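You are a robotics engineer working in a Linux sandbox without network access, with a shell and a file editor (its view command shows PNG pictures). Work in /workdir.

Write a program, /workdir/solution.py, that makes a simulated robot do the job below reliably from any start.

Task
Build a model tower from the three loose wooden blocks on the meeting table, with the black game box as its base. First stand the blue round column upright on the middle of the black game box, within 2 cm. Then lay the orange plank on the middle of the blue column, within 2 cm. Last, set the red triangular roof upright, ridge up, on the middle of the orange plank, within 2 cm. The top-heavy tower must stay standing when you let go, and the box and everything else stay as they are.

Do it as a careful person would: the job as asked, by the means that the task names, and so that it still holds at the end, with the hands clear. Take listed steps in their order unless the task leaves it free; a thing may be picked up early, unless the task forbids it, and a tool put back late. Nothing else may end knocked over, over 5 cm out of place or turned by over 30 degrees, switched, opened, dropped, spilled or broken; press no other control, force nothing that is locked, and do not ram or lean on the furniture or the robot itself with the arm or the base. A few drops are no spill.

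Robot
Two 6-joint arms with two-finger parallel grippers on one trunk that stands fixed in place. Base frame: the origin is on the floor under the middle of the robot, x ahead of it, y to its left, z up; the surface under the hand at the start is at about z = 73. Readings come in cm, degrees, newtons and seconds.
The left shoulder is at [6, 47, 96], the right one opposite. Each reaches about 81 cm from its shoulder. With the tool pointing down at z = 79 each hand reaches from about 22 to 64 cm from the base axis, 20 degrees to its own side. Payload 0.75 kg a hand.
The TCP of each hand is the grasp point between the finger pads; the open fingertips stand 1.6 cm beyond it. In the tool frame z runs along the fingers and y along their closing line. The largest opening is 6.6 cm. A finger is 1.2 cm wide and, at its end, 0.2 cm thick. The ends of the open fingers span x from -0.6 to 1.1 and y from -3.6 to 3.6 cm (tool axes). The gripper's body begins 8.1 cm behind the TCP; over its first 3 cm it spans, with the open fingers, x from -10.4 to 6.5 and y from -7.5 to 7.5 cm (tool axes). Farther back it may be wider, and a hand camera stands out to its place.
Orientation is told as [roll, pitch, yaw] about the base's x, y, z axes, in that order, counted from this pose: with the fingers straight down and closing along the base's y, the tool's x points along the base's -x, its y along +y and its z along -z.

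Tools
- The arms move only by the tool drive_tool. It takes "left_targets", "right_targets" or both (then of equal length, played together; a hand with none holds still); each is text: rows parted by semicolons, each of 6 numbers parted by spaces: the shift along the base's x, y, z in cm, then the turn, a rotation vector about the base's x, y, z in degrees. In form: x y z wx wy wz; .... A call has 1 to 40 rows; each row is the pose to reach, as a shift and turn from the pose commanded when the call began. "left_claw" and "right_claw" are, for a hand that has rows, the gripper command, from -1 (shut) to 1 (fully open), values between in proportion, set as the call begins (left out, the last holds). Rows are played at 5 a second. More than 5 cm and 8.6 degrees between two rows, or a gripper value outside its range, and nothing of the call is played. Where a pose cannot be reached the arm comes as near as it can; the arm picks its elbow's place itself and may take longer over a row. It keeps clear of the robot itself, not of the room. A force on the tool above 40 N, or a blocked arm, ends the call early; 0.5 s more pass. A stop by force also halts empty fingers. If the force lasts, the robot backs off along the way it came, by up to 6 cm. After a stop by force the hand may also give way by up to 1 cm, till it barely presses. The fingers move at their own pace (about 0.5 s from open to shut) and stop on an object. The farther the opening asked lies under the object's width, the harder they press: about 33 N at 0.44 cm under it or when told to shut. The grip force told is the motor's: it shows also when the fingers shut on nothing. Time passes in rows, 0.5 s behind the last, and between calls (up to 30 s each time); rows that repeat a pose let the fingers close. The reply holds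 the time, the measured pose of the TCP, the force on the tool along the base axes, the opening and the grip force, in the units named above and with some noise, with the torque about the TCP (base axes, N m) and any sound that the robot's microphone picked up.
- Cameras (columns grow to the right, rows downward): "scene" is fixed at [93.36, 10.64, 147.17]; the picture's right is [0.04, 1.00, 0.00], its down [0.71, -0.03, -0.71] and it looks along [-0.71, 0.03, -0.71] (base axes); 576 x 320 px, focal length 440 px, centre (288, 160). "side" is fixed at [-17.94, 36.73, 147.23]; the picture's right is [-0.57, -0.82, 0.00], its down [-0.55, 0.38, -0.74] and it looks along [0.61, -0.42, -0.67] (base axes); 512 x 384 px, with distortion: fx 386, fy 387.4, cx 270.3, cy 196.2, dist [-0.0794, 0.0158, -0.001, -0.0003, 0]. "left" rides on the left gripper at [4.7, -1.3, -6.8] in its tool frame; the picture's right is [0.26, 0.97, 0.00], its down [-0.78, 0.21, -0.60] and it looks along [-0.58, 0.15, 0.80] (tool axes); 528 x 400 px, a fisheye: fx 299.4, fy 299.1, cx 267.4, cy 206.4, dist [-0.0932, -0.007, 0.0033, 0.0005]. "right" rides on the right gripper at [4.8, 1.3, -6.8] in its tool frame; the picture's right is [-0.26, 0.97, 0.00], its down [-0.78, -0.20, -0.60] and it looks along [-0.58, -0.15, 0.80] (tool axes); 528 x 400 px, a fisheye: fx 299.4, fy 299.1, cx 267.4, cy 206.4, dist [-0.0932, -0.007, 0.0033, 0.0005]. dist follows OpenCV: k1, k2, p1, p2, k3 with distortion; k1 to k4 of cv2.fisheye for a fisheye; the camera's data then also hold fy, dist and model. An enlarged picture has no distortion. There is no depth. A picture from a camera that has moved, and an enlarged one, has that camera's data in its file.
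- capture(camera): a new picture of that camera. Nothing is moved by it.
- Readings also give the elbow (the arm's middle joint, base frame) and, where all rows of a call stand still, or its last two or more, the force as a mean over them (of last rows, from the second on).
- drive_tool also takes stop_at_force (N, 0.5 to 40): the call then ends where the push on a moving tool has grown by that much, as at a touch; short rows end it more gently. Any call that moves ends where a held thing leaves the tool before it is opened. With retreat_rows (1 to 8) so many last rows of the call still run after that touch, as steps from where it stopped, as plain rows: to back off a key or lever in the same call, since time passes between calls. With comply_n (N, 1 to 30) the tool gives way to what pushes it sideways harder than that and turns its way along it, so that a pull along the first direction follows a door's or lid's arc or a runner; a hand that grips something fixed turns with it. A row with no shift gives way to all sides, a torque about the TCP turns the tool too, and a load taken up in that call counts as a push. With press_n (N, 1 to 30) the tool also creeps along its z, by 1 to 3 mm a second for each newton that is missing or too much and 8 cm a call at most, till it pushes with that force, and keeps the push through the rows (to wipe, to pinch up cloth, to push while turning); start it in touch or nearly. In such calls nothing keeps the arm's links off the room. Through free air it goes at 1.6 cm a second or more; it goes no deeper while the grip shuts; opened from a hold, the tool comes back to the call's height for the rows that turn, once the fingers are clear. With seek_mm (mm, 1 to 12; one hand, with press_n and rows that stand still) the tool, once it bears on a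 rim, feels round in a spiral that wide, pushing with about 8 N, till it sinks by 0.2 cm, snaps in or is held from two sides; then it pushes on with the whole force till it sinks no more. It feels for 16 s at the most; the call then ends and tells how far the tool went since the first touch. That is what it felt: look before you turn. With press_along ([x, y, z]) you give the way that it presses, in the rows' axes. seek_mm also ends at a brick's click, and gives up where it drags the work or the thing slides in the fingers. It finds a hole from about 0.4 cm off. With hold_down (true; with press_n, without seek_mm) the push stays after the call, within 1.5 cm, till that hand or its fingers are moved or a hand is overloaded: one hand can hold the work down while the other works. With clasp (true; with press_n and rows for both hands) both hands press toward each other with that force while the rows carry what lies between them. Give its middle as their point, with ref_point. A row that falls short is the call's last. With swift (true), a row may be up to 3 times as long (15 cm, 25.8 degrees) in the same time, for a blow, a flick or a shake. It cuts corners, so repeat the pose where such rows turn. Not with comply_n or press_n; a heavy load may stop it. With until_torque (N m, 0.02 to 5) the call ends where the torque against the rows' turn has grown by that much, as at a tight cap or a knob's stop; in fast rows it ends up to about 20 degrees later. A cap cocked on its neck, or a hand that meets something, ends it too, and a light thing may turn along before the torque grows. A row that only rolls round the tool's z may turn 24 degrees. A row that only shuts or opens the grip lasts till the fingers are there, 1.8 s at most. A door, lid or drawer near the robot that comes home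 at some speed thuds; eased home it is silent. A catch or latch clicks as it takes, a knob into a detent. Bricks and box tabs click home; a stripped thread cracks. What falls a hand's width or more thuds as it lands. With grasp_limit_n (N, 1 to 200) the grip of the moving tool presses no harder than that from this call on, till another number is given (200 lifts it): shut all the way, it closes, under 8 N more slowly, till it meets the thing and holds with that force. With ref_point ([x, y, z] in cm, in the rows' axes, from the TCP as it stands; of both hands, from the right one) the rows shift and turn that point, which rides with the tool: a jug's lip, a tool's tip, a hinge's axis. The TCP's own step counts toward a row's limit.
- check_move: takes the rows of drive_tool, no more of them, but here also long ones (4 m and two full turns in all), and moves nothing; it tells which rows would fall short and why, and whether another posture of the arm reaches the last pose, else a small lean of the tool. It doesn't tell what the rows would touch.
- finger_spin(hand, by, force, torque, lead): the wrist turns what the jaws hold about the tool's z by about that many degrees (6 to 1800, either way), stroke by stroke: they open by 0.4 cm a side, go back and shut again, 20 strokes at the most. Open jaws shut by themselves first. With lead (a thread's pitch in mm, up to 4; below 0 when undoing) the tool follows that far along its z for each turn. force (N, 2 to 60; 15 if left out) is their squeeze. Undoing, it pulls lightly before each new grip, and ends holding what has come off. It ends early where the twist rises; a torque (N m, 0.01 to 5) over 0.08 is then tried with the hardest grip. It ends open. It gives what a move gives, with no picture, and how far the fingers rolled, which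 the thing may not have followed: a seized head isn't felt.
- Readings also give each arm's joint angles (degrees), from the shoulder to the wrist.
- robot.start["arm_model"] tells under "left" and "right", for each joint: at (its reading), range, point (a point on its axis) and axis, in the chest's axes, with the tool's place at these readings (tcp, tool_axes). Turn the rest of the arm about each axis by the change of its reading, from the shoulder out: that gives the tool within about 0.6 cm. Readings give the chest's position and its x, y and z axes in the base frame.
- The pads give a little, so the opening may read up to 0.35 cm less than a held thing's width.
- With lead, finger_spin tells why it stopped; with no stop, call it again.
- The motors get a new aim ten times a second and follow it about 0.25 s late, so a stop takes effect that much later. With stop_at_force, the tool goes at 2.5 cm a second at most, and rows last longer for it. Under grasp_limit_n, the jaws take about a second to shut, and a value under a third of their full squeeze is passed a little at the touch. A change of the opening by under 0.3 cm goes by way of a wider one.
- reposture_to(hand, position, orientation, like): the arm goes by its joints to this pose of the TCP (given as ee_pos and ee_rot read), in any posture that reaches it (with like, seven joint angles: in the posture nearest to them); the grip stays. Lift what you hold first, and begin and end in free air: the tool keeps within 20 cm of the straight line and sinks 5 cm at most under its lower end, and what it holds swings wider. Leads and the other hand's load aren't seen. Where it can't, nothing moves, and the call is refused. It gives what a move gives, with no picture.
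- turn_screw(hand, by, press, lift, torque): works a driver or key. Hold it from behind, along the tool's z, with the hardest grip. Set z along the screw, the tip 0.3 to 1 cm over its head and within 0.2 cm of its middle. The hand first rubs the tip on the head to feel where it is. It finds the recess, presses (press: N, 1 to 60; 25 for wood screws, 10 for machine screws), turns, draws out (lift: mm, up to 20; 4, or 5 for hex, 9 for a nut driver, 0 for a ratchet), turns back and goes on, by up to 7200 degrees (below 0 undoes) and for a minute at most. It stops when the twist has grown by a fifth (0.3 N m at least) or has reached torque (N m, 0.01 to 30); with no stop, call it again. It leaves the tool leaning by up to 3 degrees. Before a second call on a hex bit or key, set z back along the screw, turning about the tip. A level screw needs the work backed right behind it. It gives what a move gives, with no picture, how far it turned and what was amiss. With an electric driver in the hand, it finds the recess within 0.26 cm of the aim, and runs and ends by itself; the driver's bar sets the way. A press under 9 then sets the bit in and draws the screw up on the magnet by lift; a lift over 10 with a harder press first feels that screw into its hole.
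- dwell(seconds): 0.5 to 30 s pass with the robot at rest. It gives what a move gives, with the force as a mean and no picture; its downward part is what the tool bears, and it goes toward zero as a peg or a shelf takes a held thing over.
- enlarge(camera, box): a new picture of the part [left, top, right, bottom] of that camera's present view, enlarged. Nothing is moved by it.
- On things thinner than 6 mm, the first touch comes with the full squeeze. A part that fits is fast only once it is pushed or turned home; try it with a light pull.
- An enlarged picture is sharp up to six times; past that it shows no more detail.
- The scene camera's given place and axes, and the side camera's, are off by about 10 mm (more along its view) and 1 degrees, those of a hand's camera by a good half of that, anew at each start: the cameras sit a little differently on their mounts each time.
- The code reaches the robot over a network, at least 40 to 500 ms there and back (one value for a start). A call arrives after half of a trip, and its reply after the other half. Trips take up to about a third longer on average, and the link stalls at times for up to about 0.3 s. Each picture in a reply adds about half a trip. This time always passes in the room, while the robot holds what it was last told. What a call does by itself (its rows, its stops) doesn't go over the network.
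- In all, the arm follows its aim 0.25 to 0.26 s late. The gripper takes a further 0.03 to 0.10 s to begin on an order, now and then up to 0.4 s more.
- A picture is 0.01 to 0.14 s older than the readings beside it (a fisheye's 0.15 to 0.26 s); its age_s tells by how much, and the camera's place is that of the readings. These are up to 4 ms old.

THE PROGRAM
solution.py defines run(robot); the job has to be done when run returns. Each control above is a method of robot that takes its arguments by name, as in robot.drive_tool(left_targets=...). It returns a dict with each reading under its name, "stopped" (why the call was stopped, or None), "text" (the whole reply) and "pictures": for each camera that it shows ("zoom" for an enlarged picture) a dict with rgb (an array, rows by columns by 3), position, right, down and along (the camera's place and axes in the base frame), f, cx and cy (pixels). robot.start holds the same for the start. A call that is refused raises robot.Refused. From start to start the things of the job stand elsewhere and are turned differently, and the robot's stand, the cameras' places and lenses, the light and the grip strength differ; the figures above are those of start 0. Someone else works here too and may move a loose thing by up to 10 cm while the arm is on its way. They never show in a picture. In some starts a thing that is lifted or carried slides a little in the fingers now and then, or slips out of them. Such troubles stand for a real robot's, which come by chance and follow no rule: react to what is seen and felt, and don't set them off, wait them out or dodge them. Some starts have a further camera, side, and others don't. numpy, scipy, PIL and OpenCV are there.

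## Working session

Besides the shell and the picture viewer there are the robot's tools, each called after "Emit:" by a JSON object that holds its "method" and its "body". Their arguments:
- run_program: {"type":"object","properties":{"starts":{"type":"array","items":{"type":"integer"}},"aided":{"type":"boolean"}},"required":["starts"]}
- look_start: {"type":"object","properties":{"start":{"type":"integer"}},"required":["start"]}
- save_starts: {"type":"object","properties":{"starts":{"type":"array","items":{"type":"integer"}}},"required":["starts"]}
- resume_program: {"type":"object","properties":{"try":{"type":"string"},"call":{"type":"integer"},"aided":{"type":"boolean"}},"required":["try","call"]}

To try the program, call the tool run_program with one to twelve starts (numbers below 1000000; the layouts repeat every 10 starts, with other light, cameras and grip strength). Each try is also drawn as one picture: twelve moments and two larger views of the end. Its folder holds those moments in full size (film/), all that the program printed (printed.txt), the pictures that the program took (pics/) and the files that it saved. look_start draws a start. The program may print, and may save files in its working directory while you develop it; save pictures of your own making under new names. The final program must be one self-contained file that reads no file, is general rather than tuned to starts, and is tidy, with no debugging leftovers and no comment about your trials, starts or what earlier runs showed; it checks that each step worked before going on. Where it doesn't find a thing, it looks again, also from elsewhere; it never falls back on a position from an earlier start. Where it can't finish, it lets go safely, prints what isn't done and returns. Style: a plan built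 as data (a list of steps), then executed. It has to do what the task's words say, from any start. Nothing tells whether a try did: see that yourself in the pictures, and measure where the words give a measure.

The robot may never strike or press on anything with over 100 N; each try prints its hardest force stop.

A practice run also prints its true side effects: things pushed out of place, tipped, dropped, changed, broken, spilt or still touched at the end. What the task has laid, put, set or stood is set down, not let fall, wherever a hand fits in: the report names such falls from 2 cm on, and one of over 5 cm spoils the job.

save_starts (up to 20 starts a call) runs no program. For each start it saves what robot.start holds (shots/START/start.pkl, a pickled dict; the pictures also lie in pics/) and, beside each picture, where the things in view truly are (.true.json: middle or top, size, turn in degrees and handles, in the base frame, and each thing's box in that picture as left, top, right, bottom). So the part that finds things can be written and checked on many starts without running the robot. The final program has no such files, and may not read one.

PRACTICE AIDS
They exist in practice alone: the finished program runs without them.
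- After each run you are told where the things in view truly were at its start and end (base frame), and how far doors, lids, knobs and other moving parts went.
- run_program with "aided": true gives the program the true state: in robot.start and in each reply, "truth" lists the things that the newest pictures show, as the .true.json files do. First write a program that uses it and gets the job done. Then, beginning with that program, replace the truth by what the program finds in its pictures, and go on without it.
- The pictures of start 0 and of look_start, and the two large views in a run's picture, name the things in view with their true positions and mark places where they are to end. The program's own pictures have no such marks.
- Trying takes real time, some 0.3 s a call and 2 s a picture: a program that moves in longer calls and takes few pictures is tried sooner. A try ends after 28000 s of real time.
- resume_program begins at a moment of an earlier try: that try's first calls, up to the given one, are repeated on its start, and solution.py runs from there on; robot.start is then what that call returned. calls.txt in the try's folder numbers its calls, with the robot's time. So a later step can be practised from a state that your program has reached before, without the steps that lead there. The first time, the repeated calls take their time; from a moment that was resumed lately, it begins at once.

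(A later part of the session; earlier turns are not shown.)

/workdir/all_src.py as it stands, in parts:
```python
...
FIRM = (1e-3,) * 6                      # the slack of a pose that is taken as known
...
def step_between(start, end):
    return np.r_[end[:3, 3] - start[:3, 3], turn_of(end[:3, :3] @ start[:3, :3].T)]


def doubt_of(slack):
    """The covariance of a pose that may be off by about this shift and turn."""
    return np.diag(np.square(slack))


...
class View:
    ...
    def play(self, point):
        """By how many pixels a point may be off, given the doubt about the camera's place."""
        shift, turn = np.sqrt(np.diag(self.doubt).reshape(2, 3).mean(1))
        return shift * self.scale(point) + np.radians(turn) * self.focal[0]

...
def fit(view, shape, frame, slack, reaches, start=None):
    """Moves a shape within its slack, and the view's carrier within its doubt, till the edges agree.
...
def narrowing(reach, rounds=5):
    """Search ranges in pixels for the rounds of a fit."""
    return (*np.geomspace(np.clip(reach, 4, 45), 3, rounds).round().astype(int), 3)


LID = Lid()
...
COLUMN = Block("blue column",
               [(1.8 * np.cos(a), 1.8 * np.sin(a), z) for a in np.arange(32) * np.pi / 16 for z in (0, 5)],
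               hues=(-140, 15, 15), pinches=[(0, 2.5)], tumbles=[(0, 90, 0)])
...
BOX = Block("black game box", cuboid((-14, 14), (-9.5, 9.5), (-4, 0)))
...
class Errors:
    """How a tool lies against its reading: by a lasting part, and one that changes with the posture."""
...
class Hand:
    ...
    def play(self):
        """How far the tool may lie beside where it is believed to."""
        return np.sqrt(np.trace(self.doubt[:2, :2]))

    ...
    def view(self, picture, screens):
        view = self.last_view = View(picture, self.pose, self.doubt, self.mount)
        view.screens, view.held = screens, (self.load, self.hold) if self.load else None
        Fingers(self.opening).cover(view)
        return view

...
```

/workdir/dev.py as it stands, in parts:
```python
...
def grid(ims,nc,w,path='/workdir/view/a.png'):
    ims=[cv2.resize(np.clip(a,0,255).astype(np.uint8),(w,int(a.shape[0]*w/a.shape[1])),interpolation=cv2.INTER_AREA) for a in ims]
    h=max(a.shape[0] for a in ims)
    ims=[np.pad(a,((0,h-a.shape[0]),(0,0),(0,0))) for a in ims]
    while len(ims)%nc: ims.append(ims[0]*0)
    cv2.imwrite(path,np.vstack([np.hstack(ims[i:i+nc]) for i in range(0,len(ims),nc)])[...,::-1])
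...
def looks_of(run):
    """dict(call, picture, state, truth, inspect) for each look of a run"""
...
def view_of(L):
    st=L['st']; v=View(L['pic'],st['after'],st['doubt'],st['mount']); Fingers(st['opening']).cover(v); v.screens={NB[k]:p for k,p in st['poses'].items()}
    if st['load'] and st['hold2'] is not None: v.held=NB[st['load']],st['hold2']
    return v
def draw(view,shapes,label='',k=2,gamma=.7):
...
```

View /workdir/view/a.png

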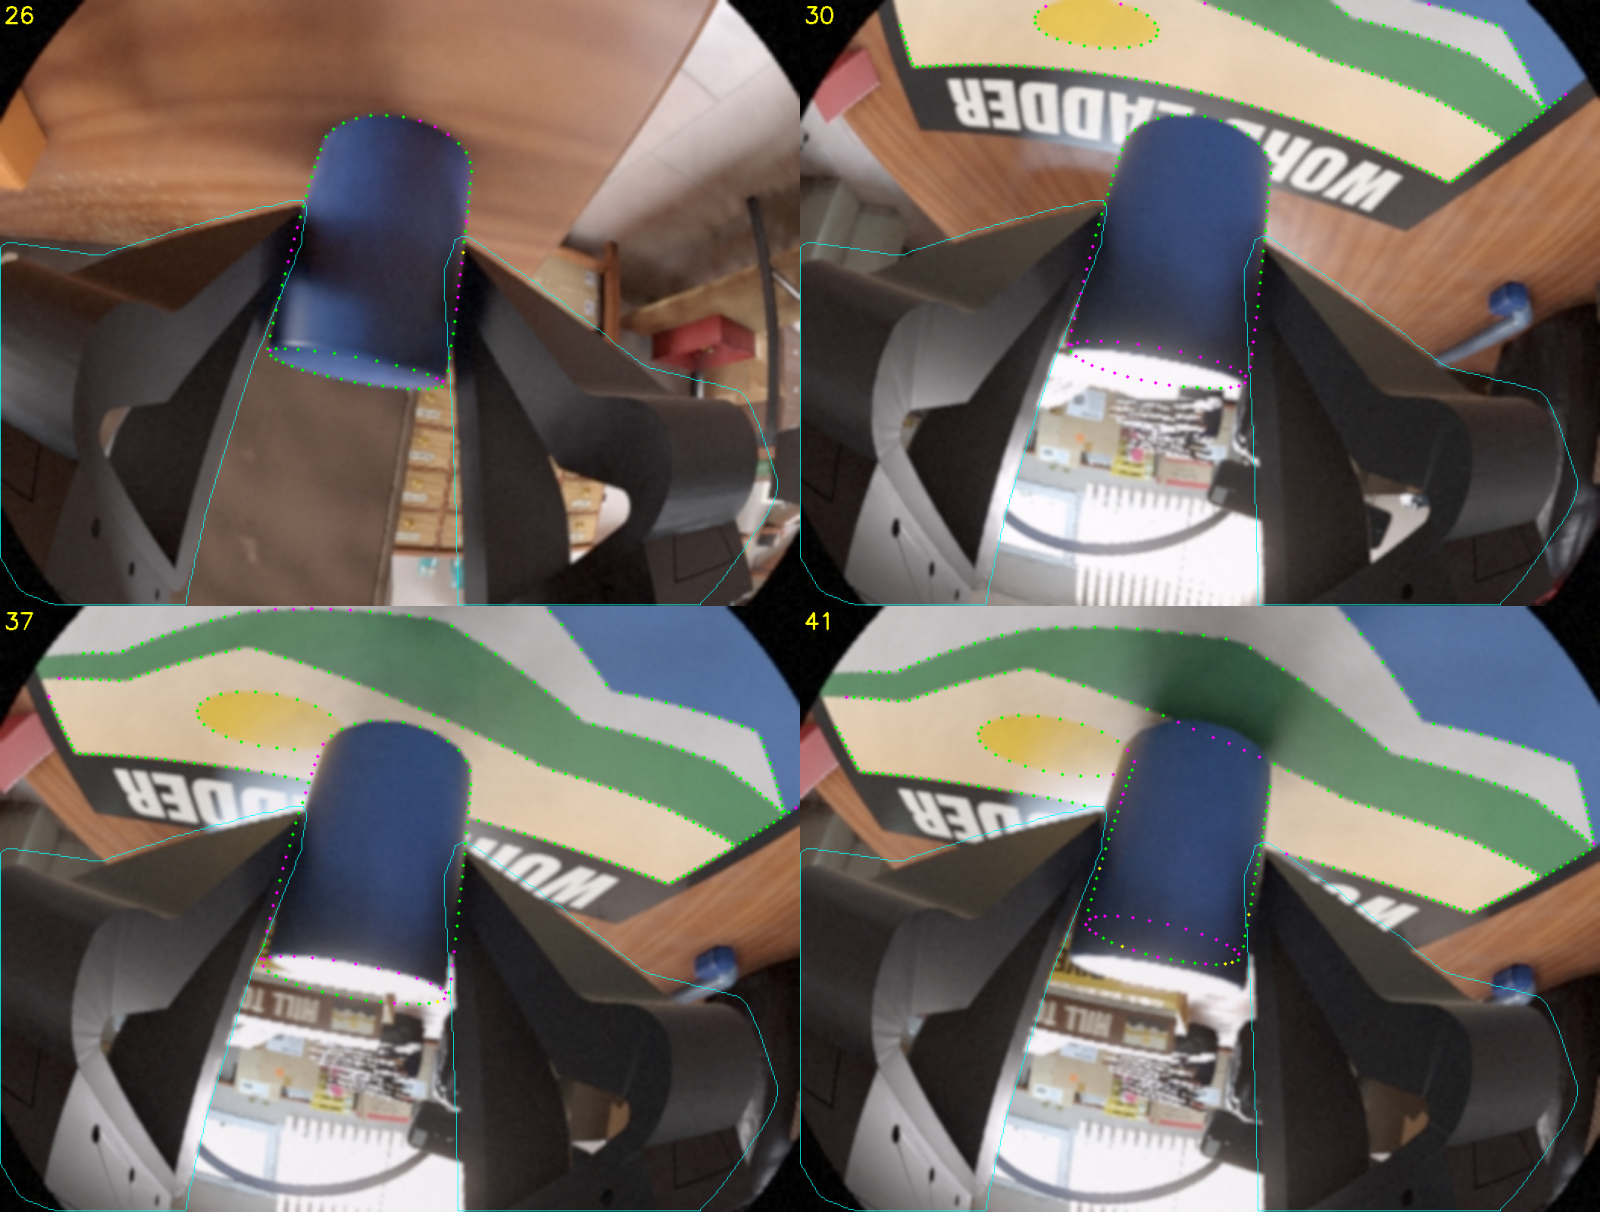

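```bash
cd /workdir; cat t_load.py; cat > t_al.py <<'EOF'
from dev import *
for L in looks_of(sys.argv[1]):
    if L['call']!=int(sys.argv[2]): continue
    st=L['st']; E=Errors(np.array([6,47*(1 if st['side']=='left' else -1),96.])); v=view_of(L); lid=v.screens[BOX]
    print('doubt sd',np.sqrt(np.diag(v.doubt)))
    loose=copy(v); ims=[draw(v,[(LID,lid)],'before')]
    for loose.doubt in (v.doubt,16*v.doubt):
        rough=fit(loose,LID,lid,FIRM,narrowing(max(8,2.5*loose.play(lid[:3,3])),7)); f=fit(v,LID,lid,FIRM,narrowing(4,2),rough.view.carrier)
        for r in (rough,f):
            s=step_between(v.carrier,r.view.carrier); print('%.0f/%.0f'%(r.found,r.sought),s,'maha %.1f'%np.sqrt(s@np.linalg.solve(v.doubt+doubt_of([.25]*6),s)), np.sqrt(np.diag(r.view.doubt)))
    ims.append(draw(rough.view,[(LID,lid),(COLUMN,v.screens[COLUMN])],'loose')); grid(ims,2,800)
EOF
OMP_NUM_THREADS=1 python t_al.py 013_start62 93
```

```text
from dev import *
for run in sys.argv[1:]:
    print(run); prev=None
    for L in looks_of(run):
        st=L['st']
        if not st['load']: prev=None; continue
        block=NB[st['load']]; view=View(L['pic'],np.eye(4),mount=st['mount']); Fingers(st['opening']).cover(view)
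        hold=st['hold'] if prev is None else prev
        def d(r):
            s=step_between(hold@pose(block.middle),r.pose); 
            if block.round: s[3:]-=hold[:3,2]*(s[3:]@hold[:3,2])
            return f'{r.support:.2f} ({r.found:.0f}) {s[:3].round(1)} {s[3:].round()}'
        t=fit(view,Centred(block),hold@pose(block.middle),HOLD_SLACK/8,narrowing(8)); o=[]
        for ahead,out,swing in sorted(product((0,-.9,.9),(0,-.9,.9),(0,-20,20,-40,40)),key=np.count_nonzero):
            start=pose(PINCH+[ahead,0,out],rot([0,swing,0]))@pose(-PINCH)@hold
            o.append(fit(view,Centred(block),start@pose(block.middle),HOLD_SLACK,narrowing(30,6)))
        far=[r for r in o if norm(r.pose[:3,3]-t.pose[:3,3])>.4 or tilt_of(r.pose[:3,:3].T@t.pose[:3,2])>6]
        print(L['call'],block.name[-6:],'tight',d(t),'| wide',d(o[0]),'| far',d(max(far,key=lambda r:r.support)) if far else '')
        prev=(o[0] if o[0].support>t.support+.04 else t).pose@pose(-block.middle)
doubt sd [0.49 0.48 0.36 1.17 1.29 1.36]
0/29 [-0. -0. -0. -0.  0. -0.] maha 0.0 [0.49 0.48 0.36 1.17 1.29 1.36]
0/29 [-0. -0. -0. -0.  0. -0.] maha 0.0 [0.49 0.48 0.36 1.17 1.29 1.36]
43/48 [ 1.17  1.44  0.51  0.98 -0.66  1.67] maha 3.8 [0.5  0.27 0.33 1.31 1.38 1.32]
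9/41 [ 1.31  0.57  0.12  0.95 -1.73  1.41] maha 3.1 [0.31 0.42 0.24 0.86 1.05 1.25]
```

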